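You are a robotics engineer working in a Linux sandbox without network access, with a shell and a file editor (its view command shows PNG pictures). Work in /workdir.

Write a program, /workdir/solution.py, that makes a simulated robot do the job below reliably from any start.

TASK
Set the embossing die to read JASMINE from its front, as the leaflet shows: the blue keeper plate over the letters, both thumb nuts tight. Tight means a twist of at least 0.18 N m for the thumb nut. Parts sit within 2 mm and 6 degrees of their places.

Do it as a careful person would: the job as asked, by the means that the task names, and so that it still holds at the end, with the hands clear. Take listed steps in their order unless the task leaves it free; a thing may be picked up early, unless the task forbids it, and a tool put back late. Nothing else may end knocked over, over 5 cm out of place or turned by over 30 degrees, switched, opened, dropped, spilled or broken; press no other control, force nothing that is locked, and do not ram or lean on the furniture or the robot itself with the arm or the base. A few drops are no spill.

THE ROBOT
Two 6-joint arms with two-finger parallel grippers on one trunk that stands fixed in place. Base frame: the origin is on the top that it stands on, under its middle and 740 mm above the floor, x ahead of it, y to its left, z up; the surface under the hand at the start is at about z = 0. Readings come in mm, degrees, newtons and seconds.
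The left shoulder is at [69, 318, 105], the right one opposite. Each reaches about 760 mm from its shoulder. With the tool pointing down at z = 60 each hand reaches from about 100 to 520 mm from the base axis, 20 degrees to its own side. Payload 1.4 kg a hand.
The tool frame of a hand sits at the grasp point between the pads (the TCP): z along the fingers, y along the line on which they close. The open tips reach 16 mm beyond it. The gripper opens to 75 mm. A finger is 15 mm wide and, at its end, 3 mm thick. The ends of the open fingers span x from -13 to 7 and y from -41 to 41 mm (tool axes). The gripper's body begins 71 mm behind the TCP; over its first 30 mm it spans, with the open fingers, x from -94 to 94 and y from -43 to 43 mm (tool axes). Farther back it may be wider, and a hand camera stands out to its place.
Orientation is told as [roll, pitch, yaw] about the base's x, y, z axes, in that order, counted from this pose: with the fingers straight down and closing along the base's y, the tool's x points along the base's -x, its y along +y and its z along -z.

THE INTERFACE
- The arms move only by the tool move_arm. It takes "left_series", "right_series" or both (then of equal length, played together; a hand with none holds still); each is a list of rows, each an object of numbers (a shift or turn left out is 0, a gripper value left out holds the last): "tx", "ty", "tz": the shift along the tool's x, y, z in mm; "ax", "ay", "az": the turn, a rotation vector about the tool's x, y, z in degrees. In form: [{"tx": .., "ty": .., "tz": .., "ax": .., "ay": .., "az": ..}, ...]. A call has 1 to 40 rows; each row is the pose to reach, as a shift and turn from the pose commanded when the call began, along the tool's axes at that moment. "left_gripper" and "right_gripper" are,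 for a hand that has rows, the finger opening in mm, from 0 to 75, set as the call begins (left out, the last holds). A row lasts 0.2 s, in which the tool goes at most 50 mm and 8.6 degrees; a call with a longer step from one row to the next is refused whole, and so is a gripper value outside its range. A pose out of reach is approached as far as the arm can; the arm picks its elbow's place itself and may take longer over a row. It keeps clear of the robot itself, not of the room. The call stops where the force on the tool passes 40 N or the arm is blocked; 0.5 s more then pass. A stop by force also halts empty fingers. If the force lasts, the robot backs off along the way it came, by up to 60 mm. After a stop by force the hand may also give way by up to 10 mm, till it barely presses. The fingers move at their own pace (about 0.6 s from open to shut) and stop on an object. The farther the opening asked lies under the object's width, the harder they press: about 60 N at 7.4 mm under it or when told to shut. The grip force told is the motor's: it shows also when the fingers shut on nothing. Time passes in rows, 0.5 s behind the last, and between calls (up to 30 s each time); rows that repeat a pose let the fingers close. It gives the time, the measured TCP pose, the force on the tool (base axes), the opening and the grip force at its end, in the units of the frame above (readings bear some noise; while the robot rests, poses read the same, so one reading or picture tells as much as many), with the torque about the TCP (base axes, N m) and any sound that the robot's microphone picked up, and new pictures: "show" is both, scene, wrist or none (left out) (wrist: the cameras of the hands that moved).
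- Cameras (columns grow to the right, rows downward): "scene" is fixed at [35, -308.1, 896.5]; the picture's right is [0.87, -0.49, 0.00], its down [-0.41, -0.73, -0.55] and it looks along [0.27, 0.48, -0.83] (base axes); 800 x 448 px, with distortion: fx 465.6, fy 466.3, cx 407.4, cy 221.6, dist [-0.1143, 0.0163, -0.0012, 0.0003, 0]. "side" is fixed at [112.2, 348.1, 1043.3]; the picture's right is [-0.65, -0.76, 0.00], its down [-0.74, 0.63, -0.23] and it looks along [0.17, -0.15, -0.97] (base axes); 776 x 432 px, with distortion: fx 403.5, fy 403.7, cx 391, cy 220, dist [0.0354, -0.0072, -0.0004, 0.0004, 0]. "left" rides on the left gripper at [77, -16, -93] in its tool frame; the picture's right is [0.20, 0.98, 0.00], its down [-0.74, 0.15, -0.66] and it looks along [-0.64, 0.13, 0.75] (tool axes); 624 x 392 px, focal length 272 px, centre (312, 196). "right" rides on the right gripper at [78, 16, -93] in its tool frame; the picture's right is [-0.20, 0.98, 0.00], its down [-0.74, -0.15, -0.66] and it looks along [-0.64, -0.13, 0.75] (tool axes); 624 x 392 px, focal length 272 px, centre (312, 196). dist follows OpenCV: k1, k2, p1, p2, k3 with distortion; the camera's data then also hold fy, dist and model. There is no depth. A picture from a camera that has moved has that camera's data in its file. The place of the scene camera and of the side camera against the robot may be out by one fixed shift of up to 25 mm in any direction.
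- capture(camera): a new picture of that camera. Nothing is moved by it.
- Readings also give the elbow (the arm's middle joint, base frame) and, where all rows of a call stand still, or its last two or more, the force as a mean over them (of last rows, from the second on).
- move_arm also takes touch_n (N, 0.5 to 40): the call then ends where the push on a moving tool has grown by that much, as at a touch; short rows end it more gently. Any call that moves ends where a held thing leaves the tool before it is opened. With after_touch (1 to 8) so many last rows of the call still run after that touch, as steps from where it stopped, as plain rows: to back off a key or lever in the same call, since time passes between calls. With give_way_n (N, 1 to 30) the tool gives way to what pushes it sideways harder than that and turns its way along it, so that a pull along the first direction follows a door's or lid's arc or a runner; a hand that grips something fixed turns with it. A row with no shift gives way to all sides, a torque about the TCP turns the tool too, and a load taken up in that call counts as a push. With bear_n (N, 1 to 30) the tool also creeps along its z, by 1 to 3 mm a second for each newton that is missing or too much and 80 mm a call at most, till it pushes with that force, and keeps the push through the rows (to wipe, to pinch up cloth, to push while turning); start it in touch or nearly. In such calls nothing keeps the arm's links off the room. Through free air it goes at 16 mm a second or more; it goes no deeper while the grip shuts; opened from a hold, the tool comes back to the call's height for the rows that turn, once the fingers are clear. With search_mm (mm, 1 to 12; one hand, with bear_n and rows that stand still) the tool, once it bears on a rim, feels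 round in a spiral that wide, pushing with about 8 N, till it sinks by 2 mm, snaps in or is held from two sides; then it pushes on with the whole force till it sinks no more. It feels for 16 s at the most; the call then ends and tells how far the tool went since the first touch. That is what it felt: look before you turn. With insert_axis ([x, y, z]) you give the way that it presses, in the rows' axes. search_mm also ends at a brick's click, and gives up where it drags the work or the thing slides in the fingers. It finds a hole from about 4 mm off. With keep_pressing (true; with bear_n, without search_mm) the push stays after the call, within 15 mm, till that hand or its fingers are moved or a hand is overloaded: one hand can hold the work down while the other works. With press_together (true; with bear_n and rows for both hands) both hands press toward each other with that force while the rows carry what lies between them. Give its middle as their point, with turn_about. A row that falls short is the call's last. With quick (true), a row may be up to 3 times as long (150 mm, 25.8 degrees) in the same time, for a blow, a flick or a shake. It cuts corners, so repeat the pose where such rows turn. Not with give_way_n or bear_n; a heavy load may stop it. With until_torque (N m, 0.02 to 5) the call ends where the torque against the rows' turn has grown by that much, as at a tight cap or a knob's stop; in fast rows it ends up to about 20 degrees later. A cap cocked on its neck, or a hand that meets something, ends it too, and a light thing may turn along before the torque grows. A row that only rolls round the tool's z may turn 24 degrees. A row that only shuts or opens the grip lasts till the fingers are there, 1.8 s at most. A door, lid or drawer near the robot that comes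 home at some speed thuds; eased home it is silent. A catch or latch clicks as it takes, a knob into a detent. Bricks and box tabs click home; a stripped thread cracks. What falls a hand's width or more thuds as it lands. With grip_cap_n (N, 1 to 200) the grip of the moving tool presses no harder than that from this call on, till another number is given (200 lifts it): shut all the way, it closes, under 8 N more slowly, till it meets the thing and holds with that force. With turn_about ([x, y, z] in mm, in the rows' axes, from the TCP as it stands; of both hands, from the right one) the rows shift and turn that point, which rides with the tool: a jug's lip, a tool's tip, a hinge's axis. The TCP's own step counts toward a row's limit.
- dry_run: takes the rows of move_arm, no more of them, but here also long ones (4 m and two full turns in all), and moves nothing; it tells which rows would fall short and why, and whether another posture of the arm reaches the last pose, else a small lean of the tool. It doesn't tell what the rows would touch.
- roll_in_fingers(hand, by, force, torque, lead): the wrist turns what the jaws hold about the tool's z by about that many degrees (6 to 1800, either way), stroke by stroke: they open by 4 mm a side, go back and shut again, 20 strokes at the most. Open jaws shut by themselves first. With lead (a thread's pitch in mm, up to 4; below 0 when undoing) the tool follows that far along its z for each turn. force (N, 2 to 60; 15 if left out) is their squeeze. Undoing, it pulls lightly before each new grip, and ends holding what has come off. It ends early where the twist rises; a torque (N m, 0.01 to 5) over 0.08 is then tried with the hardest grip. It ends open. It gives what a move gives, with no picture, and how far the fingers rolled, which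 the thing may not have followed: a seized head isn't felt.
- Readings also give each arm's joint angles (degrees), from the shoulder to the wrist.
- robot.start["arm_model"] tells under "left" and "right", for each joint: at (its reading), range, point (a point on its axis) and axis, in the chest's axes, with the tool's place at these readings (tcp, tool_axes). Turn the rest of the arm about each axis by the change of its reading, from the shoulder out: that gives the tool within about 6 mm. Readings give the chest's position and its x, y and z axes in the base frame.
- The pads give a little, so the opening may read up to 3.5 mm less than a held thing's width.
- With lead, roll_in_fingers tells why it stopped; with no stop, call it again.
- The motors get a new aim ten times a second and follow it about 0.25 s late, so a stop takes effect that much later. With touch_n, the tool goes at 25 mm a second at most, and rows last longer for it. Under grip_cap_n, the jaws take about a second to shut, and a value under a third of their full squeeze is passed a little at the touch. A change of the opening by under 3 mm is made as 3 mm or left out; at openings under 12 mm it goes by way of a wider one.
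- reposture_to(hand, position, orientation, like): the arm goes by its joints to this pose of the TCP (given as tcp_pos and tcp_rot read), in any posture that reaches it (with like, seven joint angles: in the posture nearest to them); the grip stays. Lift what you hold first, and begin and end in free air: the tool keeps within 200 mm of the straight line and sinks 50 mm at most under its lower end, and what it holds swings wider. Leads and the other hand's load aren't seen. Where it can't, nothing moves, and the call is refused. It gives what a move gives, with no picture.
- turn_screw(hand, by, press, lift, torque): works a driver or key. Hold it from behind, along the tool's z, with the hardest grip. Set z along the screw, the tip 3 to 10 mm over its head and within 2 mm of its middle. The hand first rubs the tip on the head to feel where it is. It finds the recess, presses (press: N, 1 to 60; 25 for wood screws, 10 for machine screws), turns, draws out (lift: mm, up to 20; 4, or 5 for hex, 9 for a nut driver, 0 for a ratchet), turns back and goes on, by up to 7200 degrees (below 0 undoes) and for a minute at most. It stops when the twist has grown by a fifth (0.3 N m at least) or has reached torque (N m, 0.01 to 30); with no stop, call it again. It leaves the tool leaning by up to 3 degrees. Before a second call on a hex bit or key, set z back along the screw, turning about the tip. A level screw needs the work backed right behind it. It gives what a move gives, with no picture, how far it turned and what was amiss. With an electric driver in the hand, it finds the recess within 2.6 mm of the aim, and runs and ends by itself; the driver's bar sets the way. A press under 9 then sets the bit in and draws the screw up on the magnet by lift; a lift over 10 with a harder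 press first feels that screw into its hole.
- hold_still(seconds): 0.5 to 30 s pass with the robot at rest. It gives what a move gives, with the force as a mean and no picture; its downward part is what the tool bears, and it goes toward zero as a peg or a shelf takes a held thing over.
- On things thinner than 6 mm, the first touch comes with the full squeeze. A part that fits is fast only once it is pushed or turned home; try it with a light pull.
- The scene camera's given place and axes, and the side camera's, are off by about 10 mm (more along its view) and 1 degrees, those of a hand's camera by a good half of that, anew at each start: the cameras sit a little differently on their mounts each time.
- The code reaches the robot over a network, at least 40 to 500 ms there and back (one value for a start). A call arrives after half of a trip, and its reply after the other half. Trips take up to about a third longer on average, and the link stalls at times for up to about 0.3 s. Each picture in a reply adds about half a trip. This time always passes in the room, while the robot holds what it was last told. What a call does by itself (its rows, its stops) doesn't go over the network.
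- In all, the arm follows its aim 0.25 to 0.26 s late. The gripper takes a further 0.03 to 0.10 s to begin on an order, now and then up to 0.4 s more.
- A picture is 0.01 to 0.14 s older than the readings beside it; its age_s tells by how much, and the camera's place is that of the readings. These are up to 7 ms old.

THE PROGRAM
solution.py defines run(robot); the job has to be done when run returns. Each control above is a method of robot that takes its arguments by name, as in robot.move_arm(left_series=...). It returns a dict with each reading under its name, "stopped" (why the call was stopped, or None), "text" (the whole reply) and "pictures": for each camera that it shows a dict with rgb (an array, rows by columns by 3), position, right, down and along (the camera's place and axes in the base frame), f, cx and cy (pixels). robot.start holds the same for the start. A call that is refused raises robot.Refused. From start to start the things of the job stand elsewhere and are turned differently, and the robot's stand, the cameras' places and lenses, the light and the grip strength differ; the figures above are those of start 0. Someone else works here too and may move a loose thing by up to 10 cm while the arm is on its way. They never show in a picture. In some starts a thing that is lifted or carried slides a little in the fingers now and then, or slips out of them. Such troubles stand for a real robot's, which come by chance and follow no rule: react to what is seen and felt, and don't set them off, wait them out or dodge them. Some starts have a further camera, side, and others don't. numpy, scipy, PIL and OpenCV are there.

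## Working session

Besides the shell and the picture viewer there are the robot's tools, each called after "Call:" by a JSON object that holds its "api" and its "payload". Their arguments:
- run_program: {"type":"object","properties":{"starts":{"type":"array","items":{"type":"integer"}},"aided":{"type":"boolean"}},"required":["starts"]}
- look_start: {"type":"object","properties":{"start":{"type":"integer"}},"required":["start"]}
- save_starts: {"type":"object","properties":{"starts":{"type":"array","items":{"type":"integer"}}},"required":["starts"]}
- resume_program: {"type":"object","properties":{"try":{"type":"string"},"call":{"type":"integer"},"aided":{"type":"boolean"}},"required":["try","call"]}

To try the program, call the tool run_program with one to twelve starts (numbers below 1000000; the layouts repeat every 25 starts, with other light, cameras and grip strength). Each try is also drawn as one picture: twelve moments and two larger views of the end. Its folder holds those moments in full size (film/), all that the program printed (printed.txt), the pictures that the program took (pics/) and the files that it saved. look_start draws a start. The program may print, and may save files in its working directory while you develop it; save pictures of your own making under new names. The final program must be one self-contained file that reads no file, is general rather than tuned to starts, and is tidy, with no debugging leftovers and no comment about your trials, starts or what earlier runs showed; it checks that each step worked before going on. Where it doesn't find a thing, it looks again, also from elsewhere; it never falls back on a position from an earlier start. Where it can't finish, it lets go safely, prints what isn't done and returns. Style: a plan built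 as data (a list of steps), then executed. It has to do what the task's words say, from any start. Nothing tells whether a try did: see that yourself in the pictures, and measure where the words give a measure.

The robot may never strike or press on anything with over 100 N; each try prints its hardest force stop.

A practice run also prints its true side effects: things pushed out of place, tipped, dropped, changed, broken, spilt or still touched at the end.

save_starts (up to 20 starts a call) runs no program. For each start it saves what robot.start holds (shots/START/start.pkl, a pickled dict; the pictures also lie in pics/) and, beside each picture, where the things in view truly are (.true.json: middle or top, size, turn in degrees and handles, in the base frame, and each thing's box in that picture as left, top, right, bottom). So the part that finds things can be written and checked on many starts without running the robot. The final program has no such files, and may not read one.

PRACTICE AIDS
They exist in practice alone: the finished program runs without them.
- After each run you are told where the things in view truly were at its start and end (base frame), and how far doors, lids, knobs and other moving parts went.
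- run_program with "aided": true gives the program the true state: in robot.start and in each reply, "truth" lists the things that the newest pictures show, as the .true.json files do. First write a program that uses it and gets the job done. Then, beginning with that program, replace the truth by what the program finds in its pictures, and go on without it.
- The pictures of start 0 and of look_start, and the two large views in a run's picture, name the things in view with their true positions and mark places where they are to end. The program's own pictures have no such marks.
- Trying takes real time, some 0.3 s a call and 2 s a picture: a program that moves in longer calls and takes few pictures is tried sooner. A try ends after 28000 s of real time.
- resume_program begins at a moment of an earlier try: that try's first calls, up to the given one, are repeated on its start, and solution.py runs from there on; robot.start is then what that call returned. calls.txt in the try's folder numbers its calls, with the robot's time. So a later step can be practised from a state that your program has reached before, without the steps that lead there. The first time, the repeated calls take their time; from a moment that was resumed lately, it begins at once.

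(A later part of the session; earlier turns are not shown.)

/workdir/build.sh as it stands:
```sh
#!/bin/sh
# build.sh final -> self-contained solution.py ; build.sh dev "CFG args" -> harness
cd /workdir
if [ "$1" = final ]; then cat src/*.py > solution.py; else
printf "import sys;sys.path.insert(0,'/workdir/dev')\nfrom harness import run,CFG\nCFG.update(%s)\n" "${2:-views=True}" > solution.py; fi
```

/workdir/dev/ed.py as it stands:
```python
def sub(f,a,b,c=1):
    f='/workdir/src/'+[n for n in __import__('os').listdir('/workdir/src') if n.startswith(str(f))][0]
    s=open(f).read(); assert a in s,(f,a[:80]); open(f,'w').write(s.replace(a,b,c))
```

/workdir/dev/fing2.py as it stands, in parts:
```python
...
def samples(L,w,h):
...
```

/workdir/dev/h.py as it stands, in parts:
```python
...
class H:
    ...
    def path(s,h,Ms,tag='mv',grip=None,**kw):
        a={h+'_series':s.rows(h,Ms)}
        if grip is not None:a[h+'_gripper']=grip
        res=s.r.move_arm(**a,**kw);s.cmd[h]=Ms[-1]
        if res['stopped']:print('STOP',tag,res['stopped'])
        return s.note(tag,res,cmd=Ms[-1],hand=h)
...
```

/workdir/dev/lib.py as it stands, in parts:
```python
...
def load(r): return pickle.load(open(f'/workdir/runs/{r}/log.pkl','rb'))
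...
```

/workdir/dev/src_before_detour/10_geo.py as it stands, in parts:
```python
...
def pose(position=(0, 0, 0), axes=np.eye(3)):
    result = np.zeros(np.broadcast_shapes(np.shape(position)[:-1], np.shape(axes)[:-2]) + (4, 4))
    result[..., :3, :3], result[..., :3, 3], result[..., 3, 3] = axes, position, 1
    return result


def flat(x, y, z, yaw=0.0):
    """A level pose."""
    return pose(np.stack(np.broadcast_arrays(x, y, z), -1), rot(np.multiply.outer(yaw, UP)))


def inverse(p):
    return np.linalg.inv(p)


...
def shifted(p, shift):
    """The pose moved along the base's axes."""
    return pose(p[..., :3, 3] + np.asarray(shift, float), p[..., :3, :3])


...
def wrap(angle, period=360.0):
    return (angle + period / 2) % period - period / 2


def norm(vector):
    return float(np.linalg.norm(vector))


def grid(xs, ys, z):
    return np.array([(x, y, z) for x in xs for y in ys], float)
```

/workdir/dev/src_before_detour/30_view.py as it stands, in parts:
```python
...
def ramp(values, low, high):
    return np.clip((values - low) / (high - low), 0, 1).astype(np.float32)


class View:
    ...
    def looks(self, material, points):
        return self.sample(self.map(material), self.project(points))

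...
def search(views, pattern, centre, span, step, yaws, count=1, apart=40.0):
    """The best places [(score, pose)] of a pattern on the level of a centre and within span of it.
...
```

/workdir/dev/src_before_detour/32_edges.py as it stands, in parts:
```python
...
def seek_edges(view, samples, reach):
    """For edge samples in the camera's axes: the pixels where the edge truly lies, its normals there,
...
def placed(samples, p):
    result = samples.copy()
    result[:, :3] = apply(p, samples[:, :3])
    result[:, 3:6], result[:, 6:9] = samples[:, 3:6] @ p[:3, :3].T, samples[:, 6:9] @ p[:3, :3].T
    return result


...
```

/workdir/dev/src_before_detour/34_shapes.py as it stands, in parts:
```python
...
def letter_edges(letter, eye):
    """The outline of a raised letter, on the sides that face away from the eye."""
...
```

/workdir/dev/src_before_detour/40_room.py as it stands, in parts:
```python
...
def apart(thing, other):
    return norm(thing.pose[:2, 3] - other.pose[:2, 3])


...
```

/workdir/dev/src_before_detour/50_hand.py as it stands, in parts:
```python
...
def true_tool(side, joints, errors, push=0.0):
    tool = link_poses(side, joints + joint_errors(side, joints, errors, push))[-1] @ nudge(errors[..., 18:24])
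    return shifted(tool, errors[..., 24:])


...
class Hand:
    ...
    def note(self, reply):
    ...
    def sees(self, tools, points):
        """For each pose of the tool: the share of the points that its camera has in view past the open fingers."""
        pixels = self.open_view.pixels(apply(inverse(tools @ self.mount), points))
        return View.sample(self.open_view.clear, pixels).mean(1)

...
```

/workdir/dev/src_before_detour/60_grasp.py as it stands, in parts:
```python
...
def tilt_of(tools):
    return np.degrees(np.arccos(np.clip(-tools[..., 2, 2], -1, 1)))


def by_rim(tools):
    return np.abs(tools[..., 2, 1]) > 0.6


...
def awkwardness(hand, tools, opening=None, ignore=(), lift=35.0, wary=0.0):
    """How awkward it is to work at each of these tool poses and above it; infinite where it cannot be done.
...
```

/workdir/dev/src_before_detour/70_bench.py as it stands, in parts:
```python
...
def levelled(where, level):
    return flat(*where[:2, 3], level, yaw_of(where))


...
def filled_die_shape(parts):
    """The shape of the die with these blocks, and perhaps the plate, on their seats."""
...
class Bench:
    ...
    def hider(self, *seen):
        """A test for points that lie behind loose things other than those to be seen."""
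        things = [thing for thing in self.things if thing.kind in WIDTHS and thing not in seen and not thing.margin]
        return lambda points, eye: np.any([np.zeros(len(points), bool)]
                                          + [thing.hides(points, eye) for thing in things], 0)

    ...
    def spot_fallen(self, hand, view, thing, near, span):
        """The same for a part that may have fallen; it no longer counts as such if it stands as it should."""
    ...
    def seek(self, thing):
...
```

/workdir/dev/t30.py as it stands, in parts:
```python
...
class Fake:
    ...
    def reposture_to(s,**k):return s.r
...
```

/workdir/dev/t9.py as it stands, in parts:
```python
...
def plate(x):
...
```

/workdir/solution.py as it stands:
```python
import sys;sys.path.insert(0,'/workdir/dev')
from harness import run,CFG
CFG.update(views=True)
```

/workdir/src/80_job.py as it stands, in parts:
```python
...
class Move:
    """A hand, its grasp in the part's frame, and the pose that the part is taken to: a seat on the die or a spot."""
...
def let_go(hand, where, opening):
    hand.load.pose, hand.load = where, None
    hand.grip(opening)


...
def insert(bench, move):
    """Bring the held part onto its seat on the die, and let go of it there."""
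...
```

```bash
cd /workdir; python3 - <<'E'
import sys;sys.path.insert(0,'dev')
from ed import sub
sub('70','''        guesses += [thing.pose] * (kind == "die" and not thing.margin)
        if not guesses:
            return None
        if doubt > 2:
            guesses = [shifted(guess, z * UP) for guess in guesses for z in (-12, 0, 12)]
''','''        if doubt > 2:
            guesses = [shifted(guess, z * UP) for guess in guesses for z in (-12, 0, 12)]
        if kind == "die" and not thing.margin:
            leans = (0, -3, 3, -6, 6) if doubt > 2 else (0,)
            guesses += list(view.camera @ pose(axes=rot(grid(leans, leans, 0))) @ inverse(view.camera) @ thing.pose)
        if not guesses:
            return None
''')
E
awk 'length>120{print FILENAME":"FNR":"$0}' src/*.py; cat src/30_view.py; sed -n 1,58p src/32_edges.py
```

```text
src/30_view.py:74:                "brass": np.maximum(glare, ramp(-blue, 0.3, 0.6) * ramp(-red - 0.45 * blue, -0.25, -0.1) * ramp(red, 0, 0.1)),
src/32_edges.py:4:CUES = np.array([[0.3, 0.45, 0.25, 0], [-0.6, 1.7, -1.1, 0], [-1, 0, 1, 0], [0.75, 0.15, -0.9, 0.8], [0.3, 0.45, 0.25, 0]])
src/32_edges.py:119:                targets, normals, plain, lengths = seek_edges(view, placed(samples, inverse(view.camera) @ where), reach)
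src/32_edges.py:120:                found.append((view, samples[:, :3], targets, normals, samples[:, 10] * ramp(plain, 0.012, 0.06), lengths))
src/32_edges.py:134:            trust = weights * np.minimum(lengths / 1.5, 1.5) / (1 + (misses / (0.1 + 0.22 * reach)) ** 2) ** 1.5 / noise ** 2
src/40_room.py:89:    """For each set of balls: how far it keeps from the bench top, the things and other balls; wary swells the things."""
src/40_room.py:103:    hand, radii, upper_arm = centres[:, :-len(LINK_BALLS), None], radii[:-len(LINK_BALLS)], centres[:, None, -len(LINK_BALLS):][:, :, :3]
src/50_hand.py:97:        """How far the arm keeps from everything, in each of these postures; alone leaves out the other arm and the load."""
src/50_hand.py:129:            away = np.linalg.norm(true_tool(self.side, postures, self.errors)[:, None, :3, 3] - tools[:, :3, 3], axis=-1)
src/50_hand.py:191:                                                  orientation=angles.tolist(), like=self.reply[f"{self.side}_joint angles"]))
src/60_grasp.py:40:        tools = [pinch(yaw, tilt, 0.22 * tilt - 3.4, 14.5 + 0.03 * tilt) for yaw in (90, 270) for tilt in range(0, 51, 10)]
src/70_bench.py:4:REACHED = (np.array([330.0, 100.0]), (560, 620))  # the middle and the half size of the part of the bench that is searched
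src/70_bench.py:29:        return np.vstack([samples] + [placed(letter_edges(block.letter, eye - block.seat[:3, 3]), shifted(block.seat, UP))
src/70_bench.py:151:        found = max((fit([view], filled_die_shape(parts), self.die.pose, spread, reaches, self.hider(*parts), 1.0, start)
src/70_bench.py:246:            unseen = unseen[(view.looks("clear", points) < 0.5) | (np.linalg.norm(points - view.camera[:3, 3], axis=1) > 270)]
src/70_bench.py:276:                costs = costs - (4 * hand.sees(tools, wanted) if len(wanted) else 0) + 0.3 * hand.parked + hand.doubt / 3
src/70_bench.py:310:            if thing.kind in STANCES and not thing.fallen and self.spot_fallen(hand, view, thing, lead, 150) is not None:
src/70_bench.py:327:            tools = np.concatenate([vantages(hand, apply(self.die.pose, (x, 0, 0)), away, 0.45)[0] for x, away in spots])
src/70_bench.py:332:            apart = np.linalg.norm((hand.aim(tools)[:, None] - np.reshape(been, (-1, 6))) * (1, 1, 1, 1, 1, 0.5), axis=2)
src/80_job.py:82:        return Move(sum(min(option[0] for option in options) for options in (firsts, seconds)) + 3, None, None, None, False)
src/80_job.py:254:        if thing.toppled != toppled or norm(gap(expected, thing.pose)) > 12 or np.isinf(awkwardness(hand, thing.pose @ grasp, None, lift=25)):
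src/80_job.py:284:    let_go(hand, move.goal if thing.toppled else levelled(move.goal, 0), RIM_OPENING if by_rim(tool) else hand.width + 12)
src/80_job.py:399:    found = max((fit([view], nut_shape, shifted(seat, z * UP), (0.4, 0.4, 6, 0.2, 0.2, 0.1), (6, 5, 3.5, 2.5, 2), noise=2.0)
# ---------------------------------------------------------------- pictures

def ramp(values, low, high):
    return np.clip((values - low) / (high - low), 0, 1).astype(np.float32)


class View:
    """A picture with its camera, and maps that tell how much each pixel looks like each material.
    Its softened copy has glare as a fourth colour."""

    def __init__(self, picture, camera=None):
        self.rgb = np.asarray(picture["rgb"], np.float32)
        self.focal = np.array([picture["f"], picture.get("fy", picture["f"])], float)
        self.centre = np.array([picture["cx"], picture["cy"]], float) - 0.5
        self.dist = np.resize(np.r_[np.ravel(picture.get("dist", [])), np.zeros(5)], 5)
        told = pose(picture["position"], np.array([picture[k] for k in ("right", "down", "along")]).T)
        self.camera = told if camera is None else camera
        self.clear = np.ones(self.rgb.shape[:2], np.float32)
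        self.soft = cv2.GaussianBlur(np.dstack([self.rgb, 100 * ramp(self.rgb[..., 0], 232, 255)]), (0, 0), 0.7)
        self.maps = {}

    def pixels(self, points):
        """Pixels of points that are given in the camera's own axes."""
        depth = np.maximum(points[..., 2], 1e-3)
        x, y = points[..., 0] / depth, points[..., 1] / depth
        if self.dist.any():
            k1, k2, p1, p2, k3 = self.dist
            r = np.minimum(x * x + y * y, 2.0)
            gain = 1 + r * (k1 + r * (k2 + r * k3))
            x, y = x * gain + 2 * p1 * x * y + p2 * (r + 2 * x * x), y * gain + p1 * (r + 2 * y * y) + 2 * p2 * x * y
        return np.clip(np.stack([x, y], -1) * self.focal + self.centre, -1e4, 1e4)

    def project(self, points):
        return self.pixels(apply(inverse(self.camera), points))

    def strike(self, pixels):
        """Leave out the part of the picture that these pixels span."""
        cv2.fillConvexPoly(self.clear, cv2.convexHull(np.rint(pixels).astype(np.int32)), 0)
        self.maps = {}

    @staticmethod
    def sample(image, pixels):
        pixels = np.asarray(pixels, np.float32)
        table = pixels if pixels.ndim == 3 else pixels.reshape(1, -1, 2)
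        values = cv2.remap(image, table, None, cv2.INTER_LINEAR)
        return values if pixels.ndim == 3 else values[0]

    def looks(self, material, points):
        return self.sample(self.map(material), self.project(points))

    def map(self, material):
        if not self.maps:
            self.sort_colours()
        return self.clear if material == "clear" else self.maps[material]

    def sort_colours(self):
        """Colours count against that of the green top, which cancels the camera's cast."""
        log = cv2.GaussianBlur(np.log(self.soft + 10), (0, 0), 0.6)
        red, blue, light = log[..., 0] - log[..., 1], log[..., 2] - log[..., 1], log[..., 1]
        green = -(red + blue) / 2
        lit = (light > np.percentile(light, 35)) & (np.abs(red - blue) < 0.25) & (green < 0.2)
        top = lit & (green > np.percentile(green[lit], 90) - 0.035)
        red, blue, light = red - np.median(red[top]), blue - np.median(blue[top]), light - np.median(light[top])
        table = 1 - ramp(np.hypot(red, blue), 0.045, 0.11)
        yellow = ramp(red - blue, 0.06, 0.2) * ramp(light, -1.8, -1.3)
        brightest = cv2.dilate(np.where(yellow > 0.5, np.minimum(light, -0.1), -2).astype(np.float32), np.ones((9, 9)))
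        glare = self.soft[..., 3] / 100 * ramp(light, 0.05, 0.15)
        thin = ramp(cv2.morphologyEx(light, cv2.MORPH_TOPHAT, np.ones((13, 13))), 0.2, 0.45)
        plain = (1 - table) * (1 - ramp(np.hypot(red - 0.09, blue - 0.12), 0.14, 0.25))
        maps = {"table": table,
                "grey": plain * ramp(blue - red, -0.04, 0.0) * ramp(light, -1.25, -0.85),
                "paper": plain * ramp(red - blue, -0.03, 0.02) * ramp(light, -0.6, -0.25) - 0.35,
                "blue": ramp(blue - red, 0.35, 0.7),
                "brass": np.maximum(glare, ramp(-blue, 0.3, 0.6) * ramp(-red - 0.45 * blue, -0.25, -0.1) * ramp(red, 0, 0.1)),
                "red": ramp(red + np.minimum(blue, 0), 0.2, 0.45),
                "dark": 1 - ramp(light, -1.15, -0.6),
                "ink": np.maximum(yellow * ramp(light - brightest, -0.7, -0.2), glare * thin)}
        self.maps = {name: (values * self.clear).astype(np.float32) for name, values in maps.items()}


def search(views, pattern, centre, span, step, yaws, count=1, apart=40.0):
    """The best places [(score, pose)] of a pattern on the level of a centre and within span of it.
    A pattern is a list of (material, weight, points at one height)."""
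    reach = int(max(np.linalg.norm(points[:, :2], axis=1).max() for _, _, points in pattern) / step) + 2
    half = np.ceil(np.broadcast_to(span, 2) / step).astype(int)
    xs, ys = (centre[k] + step * np.arange(-half[k] - reach, half[k] + reach + 1) for k in (0, 1))
    cells = np.stack(np.meshgrid(xs, ys, centre[2:], indexing="ij"), -1)[:, :, 0]
    layers = [sum(view.looks(material, cells + points[0, 2] * UP) for view in views) for material, _, points in pattern]
    best = np.full(tuple(2 * half + 1), -np.inf)
    best_yaw = np.zeros_like(best)
    for yaw in yaws:
        score = 0
        for layer, (_, weight, points) in zip(layers, pattern):
            kernel = np.zeros((2 * reach + 1,) * 2, np.float32)
            at = np.rint(points @ rot((0, 0, yaw)).T / step).astype(int) + reach
            np.add.at(kernel, (at[:, 0], at[:, 1]), weight / len(points))
            score = score + cv2.matchTemplate(layer, kernel, cv2.TM_CCORR)
        best_yaw[score > best] = yaw
        best = np.maximum(best, score)
    xs, ys = xs[reach:-reach], ys[reach:-reach]
    found = []
    for _ in range(count):
        i, j = np.unravel_index(np.argmax(best), best.shape)
        found.append((float(best[i, j]), flat(xs[i], ys[j], centre[2], best_yaw[i, j])))
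        best[np.hypot(xs[:, None] - xs[i], ys[None] - ys[j]) < apart] = -np.inf
    return found


def patch(half_x, half_y, z, hole=(0, 0), step=3.0):
    """Points that fill a level rectangle, but for one in its middle."""
    points = grid(*(np.linspace(-h, h, int(2 * h / step) + 1) if h else [0] for h in (half_x, half_y)), z)
    return points[(np.abs(points[:, 0]) >= hole[0]) | (np.abs(points[:, 1]) >= hole[1])]


def ring(inner, outer, z):
    points = patch(outer, outer, z, step=1.5)
    radius = np.linalg.norm(points[:, :2], axis=1)
    return points[(radius >= inner) & (radius <= outer)]


# ---------------------------------------------------------------- fitting a shape's edges to a picture

LIGHT, GREEN, BLUE, BRASS, ANY = range(5)
CUES = np.array([[0.3, 0.45, 0.25, 0], [-0.6, 1.7, -1.1, 0], [-1, 0, 1, 0], [0.75, 0.15, -0.9, 0.8], [0.3, 0.45, 0.25, 0]])


def edge(a, b, side, cue=LIGHT, step=2.5, weight=1.0):
    """Samples of a straight edge: point, tangent, the way in which the cue rises, cue and weight."""
    a, b = np.array(a, float), np.array(b, float)
    length = norm(b - a)
    count = max(1, int((length - 1.5) / step))
    samples = np.tile([*(a + b) / 2, *(b - a) / length, *side, cue, weight], (count, 1))
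    samples[:, :3] += (np.arange(count) - (count - 1) / 2)[:, None] * step * samples[:, 3:6]
    return samples


def rectangle(x0, x1, y0, y1, z, outward, cue=LIGHT, step=2.5, weight=1.0):
    """The four edges of a level rectangle; the cue rises outward (1) or inward (-1)."""
    corners = [(x0, y0, z), (x1, y0, z), (x1, y1, z), (x0, y1, z)]
    sides = outward * np.array([(0, -1, 0), (1, 0, 0), (0, 1, 0), (-1, 0, 0)])
    return np.vstack([edge(corners[k], corners[(k + 1) % 4], sides[k], cue, step, weight) for k in range(4)])


def circle(x, radius, z, outward, cue, count=24, weight=1.0):
    angles = np.arange(count) * 2 * np.pi / count
    return np.array([[x + radius * c, radius * s, z, -s, c, 0, outward * c, outward * s, 0, cue, weight]
                     for c, s in zip(np.cos(angles), np.sin(angles))])


def flanks(x, radius, z0, z1, eye, outward, cue, step=2.0, weight=1.0):
    """The two outlines of an upright cylinder, seen from eye."""
    toward = np.arctan2(eye[1], eye[0] - x)
    spread = np.arccos(min(1.0, radius / max(np.hypot(eye[1], eye[0] - x), 1e-6)))
    ways = [np.array([np.cos(toward + s * spread), np.sin(toward + s * spread), 0]) for s in (-1, 1)]
    return np.vstack([edge(radius * w + (x, 0, z0), radius * w + (x, 0, z1), outward * w, cue, step, weight)
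                      for w in ways])


def behind_boxes(points, eye, boxes, margin=-0.05):
    """Which points are hidden from the eye by boxes (x0, x1, y0, y1, z0, z1)."""
    boxes = np.asarray(boxes, float).reshape(-1, 3, 2)
    rays = eye - points
    rays = np.where(np.abs(rays) < 1e-9, 1e-9, rays)[:, None]
    a, b = (boxes[:, :, 0] - margin - points[:, None]) / rays, (boxes[:, :, 1] + margin - points[:, None]) / rays
    enter, leave = np.minimum(a, b).max(-1), np.maximum(a, b).min(-1)
    return ((enter < leave) & (leave > 0) & (enter < 1)).any(1)


def seek_edges(view, samples, reach):
    """For edge samples in the camera's axes: the pixels where the edge truly lies, its normals there,
    how plain it is, and how many pixels long a millimetre of it is."""
    at = view.pixels(samples[:, :3])
    along = 10 * (view.pixels(samples[:, :3] + 0.1 * samples[:, 3:6]) - at)
    lengths = np.linalg.norm(along, axis=1) + 1e-12
    along /= lengths[:, None]
    normals = along[:, ::-1] * (1, -1)
    rising = ((view.pixels(samples[:, :3] + 0.1 * samples[:, 6:9]) - at) * normals).sum(1)
    normals *= np.where(rising < 0, -1, 1)[:, None]
```

```bash
cd /workdir; python3 - <<'E'
import sys;sys.path.insert(0,'dev')
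from ed import sub
sub('30','''        maps = {"table": table,''','''        golden = ramp(-blue, 0.3, 0.6) * ramp(-red - 0.45 * blue, -0.25, -0.1) * ramp(red, 0, 0.1)
        maps = {"table": table,''')
sub('30','''np.maximum(glare, ramp(-blue, 0.3, 0.6) * ramp(-red - 0.45 * blue, -0.25, -0.1) * ramp(red, 0, 0.1)),''','np.maximum(glare, golden),')
sub('32','''[-1, 0, 1, 0], [0.75, 0.15, -0.9, 0.8], [0.3''','''[-1, 0, 1, 0], [0.75, 0.15, -0.9, 0.8],
                 [0.3''')
sub('32','''                samples = samples[keep]
                targets, normals, plain, lengths = seek_edges(view, placed(samples, inverse(view.camera) @ where), reach)
                found.append((view, samples[:, :3], targets, normals, samples[:, 10] * ramp(plain, 0.012, 0.06), lengths))
''','''                samples, seen = samples[keep], inverse(view.camera) @ where
                targets, normals, plain, lengths = seek_edges(view, placed(samples, seen), reach)
                weights = samples[:, 10] * ramp(plain, 0.012, 0.06)
                found.append((view, samples[:, :3], targets, normals, weights, lengths))
''')
sub('32','''            trust = weights * np.minimum(lengths / 1.5, 1.5) / (1 + (misses / (0.1 + 0.22 * reach)) ** 2) ** 1.5 / noise ** 2
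''','''            straying = (1 + (misses / (0.1 + 0.22 * reach)) ** 2) ** 1.5
            trust = weights * np.minimum(lengths / 1.5, 1.5) / straying / noise ** 2
''')
sub('40','''how far it keeps from the bench top, the things and other balls; wary swells the things."""''','''how far it keeps from the bench top, other balls and the things, swollen by wary."""''')
sub('40','''    hand, radii, upper_arm = centres[:, :-len(LINK_BALLS), None], radii[:-len(LINK_BALLS)], centres[:, None, -len(LINK_BALLS):][:, :, :3]
''','''    count = len(radii) - len(LINK_BALLS)
    hand, radii, upper_arm = centres[:, :count, None], radii[:count], centres[:, None, count:count + 3]
''')
sub('50','''"""How far the arm keeps from everything, in each of these postures; alone leaves out the other arm and the load."""''','''"""How far the arm keeps from everything in each posture; alone leaves out the other arm and the load."""''')
sub('50','''            away = np.linalg.norm(true_tool(self.side, postures, self.errors)[:, None, :3, 3] - tools[:, :3, 3], axis=-1)
''','''            places = true_tool(self.side, postures, self.errors)[:, :3, 3]
            away = np.linalg.norm(places[:, None] - tools[:, :3, 3], axis=-1)
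''')
sub('50','''                self.note(self.robot.reposture_to(hand=self.side, position=self.reading[:3, 3].tolist(),
                                                  orientation=angles.tolist(), like=self.reply[f"{self.side}_joint angles"]))
''','''                self.note(self.robot.reposture_to(
                    hand=self.side, position=self.reading[:3, 3].tolist(), orientation=angles.tolist(),
                    like=self.reply[f"{self.side}_joint angles"]))
''')
sub('60','''14.5 + 0.03 * tilt) for yaw in (90, 270) for tilt in range(0, 51, 10)]''','''14.5 + 0.03 * tilt)
                 for yaw in (90, 270) for tilt in range(0, 51, 10)]''')
sub('70','''# the middle and the half size of the part of the bench that is searched''','''# the middle and the half size of the area that is searched''')
sub('70','''        return np.vstack([samples] + [placed(letter_edges(block.letter, eye - block.seat[:3, 3]), shifted(block.seat, UP))
                                      for block in blocks])
''','''        letters = [placed(letter_edges(block.letter, eye - block.seat[:3, 3]), shifted(block.seat, UP))
                   for block in blocks]
        return np.vstack([samples, *letters])
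''')
sub('70','''        found = max((fit([view], filled_die_shape(parts), self.die.pose, spread, reaches, self.hider(*parts), 1.0, start)
                     for start, reaches in starts), key=Fit.merit)
''','''        shape, hidden = filled_die_shape(parts), self.hider(*parts)
        found = max((fit([view], shape, self.die.pose, spread, reaches, hidden, 1.0, start)
                     for start, reaches in starts), key=Fit.merit)
''')
sub('70','''            unseen = unseen[(view.looks("clear", points) < 0.5) | (np.linalg.norm(points - view.camera[:3, 3], axis=1) > 270)]
''','''            far = np.linalg.norm(points - view.camera[:3, 3], axis=1) > 270
            unseen = unseen[far | (view.looks("clear", points) < 0.5)]
''')
sub('70','''                costs = costs - (4 * hand.sees(tools, wanted) if len(wanted) else 0) + 0.3 * hand.parked + hand.doubt / 3
''','''                shares = hand.sees(tools, wanted) if len(wanted) else 0
                costs = costs - 4 * shares + 0.3 * hand.parked + hand.doubt / 3
''')
sub('70','''            if thing.kind in STANCES and not thing.fallen and self.spot_fallen(hand, view, thing, lead, 150) is not None:
''','''            may_have_toppled = thing.kind in STANCES and not thing.fallen
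            if may_have_toppled and self.spot_fallen(hand, view, thing, lead, 150) is not None:
''')
sub('70','''away, 0.45)[0] for x, away in spots])''','''away, 0.45)[0]
                                    for x, away in spots])''')
sub('70','''            apart = np.linalg.norm((hand.aim(tools)[:, None] - np.reshape(been, (-1, 6))) * (1, 1, 1, 1, 1, 0.5), axis=2)
            order = np.argsort(-apart.min(1, initial=1e3), kind="stable")
''','''            changes = (hand.aim(tools)[:, None] - np.reshape(been, (-1, 6))) * (1, 1, 1, 1, 1, 0.5)
            order = np.argsort(-np.linalg.norm(changes, axis=2).min(1, initial=1e3), kind="stable")
''')
sub('80','''        return Move(sum(min(option[0] for option in options) for options in (firsts, seconds)) + 3, None, None, None, False)
''','''        least = sum(min(option[0] for option in options) for options in (firsts, seconds))
        return Move(least + 3, None, None, None, False)
''')
sub('80','''        if thing.toppled != toppled or norm(gap(expected, thing.pose)) > 12 or np.isinf(awkwardness(hand, thing.pose @ grasp, None, lift=25)):
''','''        changed = thing.toppled != toppled or norm(gap(expected, thing.pose)) > 12
        if changed or np.isinf(awkwardness(hand, thing.pose @ grasp, None, lift=25)):
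''')
sub('80','''    let_go(hand, move.goal if thing.toppled else levelled(move.goal, 0), RIM_OPENING if by_rim(tool) else hand.width + 12)
''','''    opening = RIM_OPENING if by_rim(tool) else hand.width + 12
    let_go(hand, move.goal if thing.toppled else levelled(move.goal, 0), opening)
''')
sub('80','''    found = max((fit([view], nut_shape, shifted(seat, z * UP), (0.4, 0.4, 6, 0.2, 0.2, 0.1), (6, 5, 3.5, 2.5, 2), noise=2.0)
''','''    spread = (0.4, 0.4, 6, 0.2, 0.2, 0.1)
    found = max((fit([view], nut_shape, shifted(seat, z * UP), spread, (6, 5, 3.5, 2.5, 2), noise=2.0)
''')
E
awk 'length>120{print FILENAME":"FNR":"$0}' src/*.py; ./build.sh final; python3 -m pyflakes solution.py 2>&1 | head; python3 -m pycodestyle --max-line-length=120 solution.py 2>&1 | head; python3 - <<'E'
import ast,re
s=open('/workdir/solution.py').read();t=ast.parse(s)
names=set()
for n in ast.walk(t):
    if isinstance(n,(ast.FunctionDef,ast.ClassDef)):names.add(n.name)
for n in t.body:
    if isinstance(n,ast.Assign):
        for x in ast.walk(n.targets[0]):
            if isinstance(x,ast.Name):names.add(x.id)
print([n for n in names if len(re.findall(r'\b'+n+r'\b',s))<2])
for m in('copy','functools','itertools','contextlib','least_squares','linear_sum_assignment','dijkstra'):print(m,len(re.findall(r'\b'+m+r'[.(]',s)),end=' ')
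print(re.findall(r'.*print\(.*',s))
E
```

```text
python3.13: No module named pyflakes
python3.13: No module named pycodestyle
['wrap', '__str__']
copy 5 functools 2 itertools 9 contextlib 6 least_squares 1 linear_sum_assignment 1 dijkstra 1 ['            print(f"done: {name}")', '            print(f"trouble with \'{name}\': {trouble}")', '        print("NOT DONE: " + "; ".join(step[0] for step in plan))']
```

```bash
cd /workdir; python3 - <<'E'
import sys;sys.path.insert(0,'dev')
from ed import sub
sub('10','''def wrap(angle, period=360.0):
    return (angle + period / 2) % period - period / 2


''','')
E
cat dev/lib.py | head -12; printf '\ndef wrap(a,p=360.):return (a+p/2)%%p-p/2\n' >> dev/lib.py; python3 - <<'E'
import pickle,re,glob
L=pickle.load(open('/workdir/dev/layouts.pkl','rb'))
print([(s,round(L[s]['die'][2]),[round((t['yaw']-L[s]['die'][2]+180)%360-180) for t in L[s]['things'] if t['name']=='keeper plate']) for s in range(25)])
E
ls runs/049_start37; cat runs/049_start37/printed.txt | head -5; cat src/60_grasp.py | sed -n 1,88p
```

```text
import glob,pickle,json,sys,time
for _f in sorted(glob.glob('/workdir/src/*.py')): exec(compile(open(_f).read(),_f,'exec'))
np.set_printoptions(precision=2,suppress=True,linewidth=170)
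def truth(s):
    d={}
    for f in glob.glob(f'/workdir/shots/{s}/pics/*.true.json'):
        for t in json.load(open(f))['things']: d[(t['name'],tuple(t['centre']))]=t
    return list(d.values())
def start(s): return pickle.load(open(f'/workdir/shots/{s}/start.pkl','rb'))
def rpy(r): return Rotation.from_euler('xyz',r,degrees=True).as_matrix()@TOOL_DOWN
def tcp(res,h): return pose(res[h+'_tcp_pos'],rpy(res[h+'_tcp_rot']))
def nominal(h):
[(0, -90, [-10]), (1, 0, [-7]), (2, 0, [24]), (3, 0, [31]), (4, -135, [-14]), (5, 0, [-5]), (6, -135, [-21]), (7, 0, [-25]), (8, 0, [-25]), (9, -90, [-15]), (10, 0, [19]), (11, -135, [-22]), (12, 0, [23]), (13, -90, [14]), (14, -90, [12]), (15, 1, [17]), (16, -135, [-2]), (17, 0, [-17]), (18, -90, [23]), (19, -135, [5]), (20, 0, [-13]), (21, -90, [31]), (22, -135, [-4]), (23, -135, [-15]), (24, -90, [23])]
calls.txt
ck_checkword_298.pkl
ck_clearhands_618.pkl
ck_fasten1_339.pkl
ck_fasten2_425.pkl
ck_fetchparts_65.pkl
ck_findfront_0.pkl
ck_findnuts_49.pkl
ck_layplate_301.pkl
ck_setA_252.pkl
ck_setE_130.pkl
ck_setI_167.pkl
ck_setJ_273.pkl
ck_setM_196.pkl
ck_setN_149.pkl
ck_setS_212.pkl
film
film.png
log.pkl
out.txt
ov
pics
printed.txt
solution.py
views.pkl
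# ---------------------------------------------------------------- ways to hold the parts

TIP = np.array([0.5, 0.0, 16.3])
WIDTHS = {"block": 18.0, "plate": 48.0, "nut": 28.4}
RIM_TILT, RIM_OPENING = 66.0, 22.0


def facing(yaw, tilt):
    """Tool axes with the fingers pointing down, and by tilt toward the direction yaw."""
    return rot((0, 0, yaw)) @ rot((0, -tilt, 0)) @ TOOL_DOWN


def pinch(yaw, tilt, ahead, height, at=(0, 0, 0)):
    """The tool's pose with its tip so far ahead of a point and so high above it."""
    axes = facing(yaw, tilt)
    return pose(at + rot((0, 0, yaw)) @ (ahead, 0, height) - axes @ TIP, axes)


def nut_pinch(yaw, tilt):
    return pinch(yaw, tilt, 0.13 * tilt - 2, 6.5 + 0.03 * tilt)


def grasps(kind):
    """The tool's poses in the part's own frame, and what each costs."""
    if kind == "block":
        found = [(pinch(yaw, tilt, 0.22 * tilt - 3.4, 14.5 + 0.03 * tilt), abs(tilt - 8) / 25)
                 for yaw in (0, 180) for tilt in (-10, 0, 8, 16, 24, 30, 35, 38, 40, 42, 44, 48, 52)]
    elif kind == "nut":
        found = [(nut_pinch(yaw, tilt), tilt / 25) for yaw in range(0, 360, 15) for tilt in (0, 10, 20, 28, 34, 40, 45)]
    else:
        found = [(pinch(yaw, tilt, 0.08 * tilt - 1, 2 + 0.08 * tilt), tilt / 25)
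                 for yaw in (0, 180) for tilt in (0, 8, 16, 24, 30, 35, 40, 44)]
    return np.array([grasp for grasp, _ in found]), np.array([cost for _, cost in found])


def fetching_grasps(kind):
    """Grasps that serve only to bring a part nearer: across a block, or with one finger under a rim
    and the other on top, where the hand lies nearly flat and reaches farthest."""
    if kind == "block":
        tools = [pinch(yaw, tilt, 0.22 * tilt - 3.4, 14.5 + 0.03 * tilt)
                 for yaw in (90, 270) for tilt in range(0, 51, 10)]
        return np.array(tools), np.tile(np.arange(6) * 0.4, 2)
    if kind == "nut":
        found = [(yaw, RIM_TILT + more, rot((0, 0, yaw)) @ (-9.5 - more / 3, 0, 3.5), 3 + more)
                 for yaw in range(0, 360, 5) for more in (0, 3)]
    else:
        found = [(end + turn, RIM_TILT, rot((0, 0, end)) @ (-108, -0.3 * turn, -9), 3 + abs(turn) / 30)
                 for end in (0, 180) for turn in range(-50, 51, 10)]
    tools = [pinch(yaw, tilt, 0, 0, lower_tip - RIM_OPENING / 2 * facing(yaw, tilt)[:, 0])
             @ pose(axes=rot((0, 0, roll))) for yaw, tilt, lower_tip, _ in found for roll in (-90, 90)]
    return np.array(tools), np.repeat([cost for *_, cost in found], 2)


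def tilt_of(tools):
    return np.degrees(np.arccos(np.clip(-tools[..., 2, 2], -1, 1)))


def by_rim(tools):
    return np.abs(tools[..., 2, 1]) > 0.6


def above(tools, height):
    """The poses from which these grasps are reached; a rim is reached from behind."""
    return shifted(tools, height * UP - 32 * by_rim(tools)[..., None] * tools[..., :3, 2] * (1, 1, 0))


def awkwardness(hand, tools, opening=None, ignore=(), lift=35.0, wary=0.0):
    """How awkward it is to work at each of these tool poses and above it; infinite where it cannot be done.
    Without an opening, only the joints count."""
    joints = hand.aim(np.stack([tools, above(tools, lift)]).reshape(2, -1, 4, 4))
    leeway = hand.leeway(joints).min(0)
    room = np.where(leeway > 2, 9.0, -1.0)
    if opening is not None and (leeway > 2).any():
        room[leeway > 2] = np.minimum(*[hand.room(postures[leeway > 2], opening, ignore=ignore, alone=True, wary=wary)
                                        for postures in joints]) + 1
    cost = np.where(room >= 0, 5 / np.maximum(leeway, 2) + 1 / (np.maximum(room, 0) + 0.7), np.inf)
    return cost.reshape(tools.shape[:-2])


def between_pads(hold, kind):
    """The part's pose in the tool's frame once the pads have centred it and squared it up."""
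    axis = np.argmax(np.abs(hold[1, :3]))
    normal, pivot = hold[:3, axis] * np.sign(hold[1, axis]), apply(inverse(hold), TIP)
    pivot[axis] = MIDDLES[kind] * (axis == 2)
    if kind == "nut" and axis < 2:
        normal, pivot = (0, 1, 0) - hold[1, 2] * hold[:3, 2], np.array([0, 0, 12.0])
    axes = rot(np.degrees(np.cross(normal, (0, 1, 0)))) @ hold[:3, :3]
    return pose(apply(hold, pivot) * (1, 0, 1) - axes @ pivot, axes)
```

```bash
cd /workdir; python3 - <<'E'
import pickle,re,glob
L=pickle.load(open('/workdir/dev/layouts.pkl','rb'))
o=[]
for f in sorted(glob.glob('runs/04[4679]_*/out.txt')+glob.glob('runs/050*/out.txt')):
    s=int(re.search(r'start(\d+)',f)[1]);m=re.findall(r'aimed .* plate \(\[.*?\], (\S+),',open(f).read())
    if m:o.append((s,round((float(m[-1])-L[s%25]['die'][2]+180)%360-180)))
print(o)
E
python3 - <<'E'
import json
t=json.load(open('/workdir/shots/0/pics/000_scene.true.json'))
for x in t['things']:
    if x['name'] in('keeper plate','letter s block','thumb nut'):print(x)
print([k for k in t])
E
```

```text
[(26, 0), (41, 0), (52, 0), (55, 0), (58, 0), (69, -180), (26, 0), (35, 0), (47, 0), (31, 0), (32, 1), (38, 0), (41, 0), (42, 0), (31, 0), (36, 0), (37, 1), (40, -1), (43, 0), (45, 0), (46, 0), (49, 0), (61, 0), (73, 0)]
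{'name': 'letter s block', 'centre': [404.0, 382.0, 19.0], 'size': [16.0, 24.0, 30.0], 'yaw': -72.0, 'tilt': 0, 'foot_top_z': [4.0, 34.0], 'box': [385, 146, 396, 160]}
{'name': 'keeper plate', 'centre': [468.0, -146.0, 18.0], 'size': [248.0, 48.0, 8.0], 'yaw': -100.0, 'tilt': 0, 'foot_top_z': [14.0, 22.0], 'box': [507, 258, 585, 368]}
{'name': 'thumb nut', 'centre': [362.0, -86.0, 9.0], 'size': [29.0, 29.0, 18.0], 'yaw': 113.0, 'tilt': 0, 'foot_top_z': [0.0, 18.0], 'box': [478, 308, 493, 324]}
{'name': 'thumb nut', 'centre': [191.0, -146.0, 9.0], 'size': [29.0, 29.0, 18.0], 'yaw': 150.0, 'tilt': 0, 'foot_top_z': [0.0, 18.0], 'box': [421, 377, 437, 394]}
['time_s', 'things']
```

```bash
cd /workdir; python3 - <<'E'
import sys;sys.path.insert(0,'dev')
from ed import sub
sub('70','''def best_fit(''','''def pointing(where, direction):
    """The pose or its half turn: the one whose x axis points more along the direction."""
    return where @ flat(0, 0, 0, 180 * (np.sum(where[:3, 0] * direction) < 0))


def best_fit(''')
sub('70','''[where @ flat(0, 0, 0, 180 * (where[:3, 0] @ thing.pose[:3, 0] < 0)) for where in guesses]''','''[pointing(where, thing.pose[:3, 0]) for where in guesses]''')
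sub('70','''                if letter in SYMMETRIC and np.dot(block.pose[:3, 0], upright).sum() < 0:
                    block.pose = block.pose @ flat(0, 0, 0, 180)
''','''                if letter in SYMMETRIC:
                    block.pose = pointing(block.pose, upright)
''')
sub('90','''    bench.seek(bench.all("plate")[0])
''','''    plate = bench.all("plate")[0]
    bench.seek(plate)
    plate.pose = pointing(plate.pose, bench.die.pose[:3, 0])
''')
sub('80','''    """A hand that tilts much has its camera low, where it judges distance badly."""
    return (awkwardness(hand, bench.die.pose @ seats[:, None] @ tools, WIDTHS[thing.kind], [thing], 50)
            + hand.doubt / 2 + np.minimum(np.maximum(tilt_of(tools) - 26, 0) / 7, 2.5) ** 2 * (thing.kind != "nut"))
''','''    """A hand that tilts much has its camera low, where it judges distance badly.
    The plate is not turned end for end without need."""
    tilting = np.minimum(np.maximum(tilt_of(tools) - 26, 0) / 7, 2.5) ** 2 * (thing.kind != "nut")
    turning = 2.0 * (seats[:, None, 0, 0] < 0) * (thing.kind == "plate")
    return (awkwardness(hand, bench.die.pose @ seats[:, None] @ tools, WIDTHS[thing.kind], [thing], 50)
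            + hand.doubt / 2 + tilting + turning)
''')
E
sed -i "s|    return f\"{th.letter or th.kind\[:2\]}|    return f\"{'FLIP' if th.kind=='plate' and m.final and m.goal[0,0]<0 else ''}{th.letter or th.kind[:2]}|; s|def name(th,m):return f\"{th.letter|def name(th,m):return f\"{'FLIP' if th.kind=='plate' and m.final and m.goal[0,0]<0 else ''}{th.letter|" dev/t18.py
cd dev; (timeout 570 python3 t18.py 0 1 2 3 4 5 6 7 8 9 10 11 > /tmp/p1.txt 2>&1 &); timeout 570 python3 t18.py 12 13 14 15 16 17 18 19 20 21 22 23 24 > /tmp/p2.txt 2>&1; sleep 3; cat /tmp/p1.txt /tmp/p2.txt | sed -E 's/ [JASMINE][lr]-?[0-9]+:[0-3]\.[0-9]( |$)/ /g; s/ [JASMINE][lr]-?[0-9]+:[0-3]\.[0-9]( |$)/ /g'
```

```text
0 | Ml8:1.9 plr24:2.6 nul0:2.0 [l240/0] nur0:1.9 [l235/0] 22s
1 nur66:6.9@480,-160> pll66:8.6@390,-220> | Ml24:2.4 plr24:2.9 nur10:2.2 [l235/0] nul45:3.4 [l105/45] 42s
2 nur66:7.2@480,-160> pll66:8.8@450,-250> | Ml24:2.4 Nl8:3.7@180,-40> plr24:2.9 nur10:2.2 [l235/0] nur40:3.2 [l105/45] 47s
3 nur66:7.1@480,-160> nul28:4.9@300,-70> plr66:8.0@600,-280> | Er35:4.5 Sr24:2.5 plr24:2.9 nur10:2.2 [r225/10] nur45:3.4 [r80/45] 49s
4 | Ml38:3.9@480,410> Nl44:4.3@480,410> El35:3.8@480,410> pll0:1.9 nul0:1.8 [l235/0] nul0:1.8 [l240/0] 25s
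5 pll40:6.3@360,-130> nul66:7.3@450,-280> | Ml0:3.3@180,50> El30:3.2 pll24:2.9 nur10:2.2 [l235/0] nur40:3.2 [l105/45] 52s
6 | Nl38:3.9@450,500> Sl8:1.8 pll0:1.8 nul0:1.7 [l235/0] nul0:1.7 [l245/0] 20s
7 pll44:6.6@420,-190> nur66:7.2@420,-310> | Er38:5.8 Nr35:4.4 Ar24:2.3 plr24:3.0 nur10:2.2 [r225/10] nur45:3.4 [r75/45] 42s
8 nur66:6.9@480,-160> nul66:7.5@510,80> plr66:9.4@570,-220> | Er35:4.9 Nr0:5.3@180,-100> Nr35:4.4 Ar24:2.4 plr24:3.0 nur10:2.3 [r225/10] nur45:3.5 [r75/45] 50s
9 | Ml8:1.9 plr24:2.6 nul0:1.9 [l240/0] nur0:1.9 [l230/0] 17s
10 nul66:6.9@480,-190> plr66:8.0@540,-340> | Ml24:2.4 Nr0:3.8@180,-70> plr24:2.9 nur10:2.2 [l235/0] nur40:3.2 [l105/45] 42s
12 nur66:6.9@510,-220> nul66:7.2@450,-160> pll66:9.0@390,-310> | Er35:4.8 Nr35:4.4 Ar24:2.4 plr24:2.9 nur10:2.3 [r225/10] nur45:3.4 [r75/45] 60s
13 | Ml8:2.0 pll16:2.5 nul0:1.8 [l240/0] nul0:2.0 [l235/0] 18s
14 | Nl16:3.2@270,560> Sl8:2.0 pll24:2.7 nul0:1.7 [l240/0] nul0:1.9 [l235/0] 21s
15 nur66:6.8@450,-100> plr66:7.8@570,-220> | Ml24:2.4 Nr0:3.8@180,-70> plr24:2.9 nur10:2.2 [l235/0] nur40:3.4 [l105/45] 50s
16 | Ml8:2.0 pll8:2.3 nul0:1.7 [l245/0] nul34:2.9 [r205/0] 22s
17 nur66:6.8@510,-220> nur66:7.0@450,-160> pll66:8.9@390,-250> | Er35:4.9 Nr0:5.3@180,-130> Nr35:4.4 Ml0:3.4@180,170> Jr16:2.2 plr24:2.9 nur10:2.2 [r225/10] nur45:3.4 [r75/45] 64s
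18 | Ml8:2.1 pll16:2.4 nul0:1.7 [l240/0] nul0:1.8 [l235/0] 19s
19 | Nl42:4.4@450,440> Ml38:3.9@450,440> Jl8:1.8 pll0:2.2 nul0:1.7 [l235/0] nul0:1.7 [l245/0] 21s
20 nur66:6.8@480,-190> nur66:7.0@510,-280> plr66:9.2@390,-280> | Er35:4.9 Nr35:4.4 Ar24:2.3 plr24:3.0 nur10:2.3 [r225/10] nur45:3.4 [r75/45] 51s
21 | Ml8:1.9 pll16:2.4 nul0:1.7 [l240/0] nul0:1.8 [l235/0] 16s
22 | Ml30:3.0 pll0:1.8 nul0:1.7 [l240/0] nul0:1.8 [l240/0] 19s
23 | Nl40:4.3@480,410> Ml35:3.8@450,410> Jl8:1.8 pll0:1.9 nul0:1.7 [l235/0] nul0:1.7 [l240/0] 20s
24 | Ml16:2.9 pll24:2.7 nul0:1.7 [l240/0] nul0:1.7 [l235/0] 18s
```

```bash
cd /workdir; cp -r src dev/src_v1; ./build.sh final; python3 -c "import solution; print('ok')"; rm -rf __pycache__; wc solution.py
```

```text
ok
  2364  15417 120032 solution.py
```

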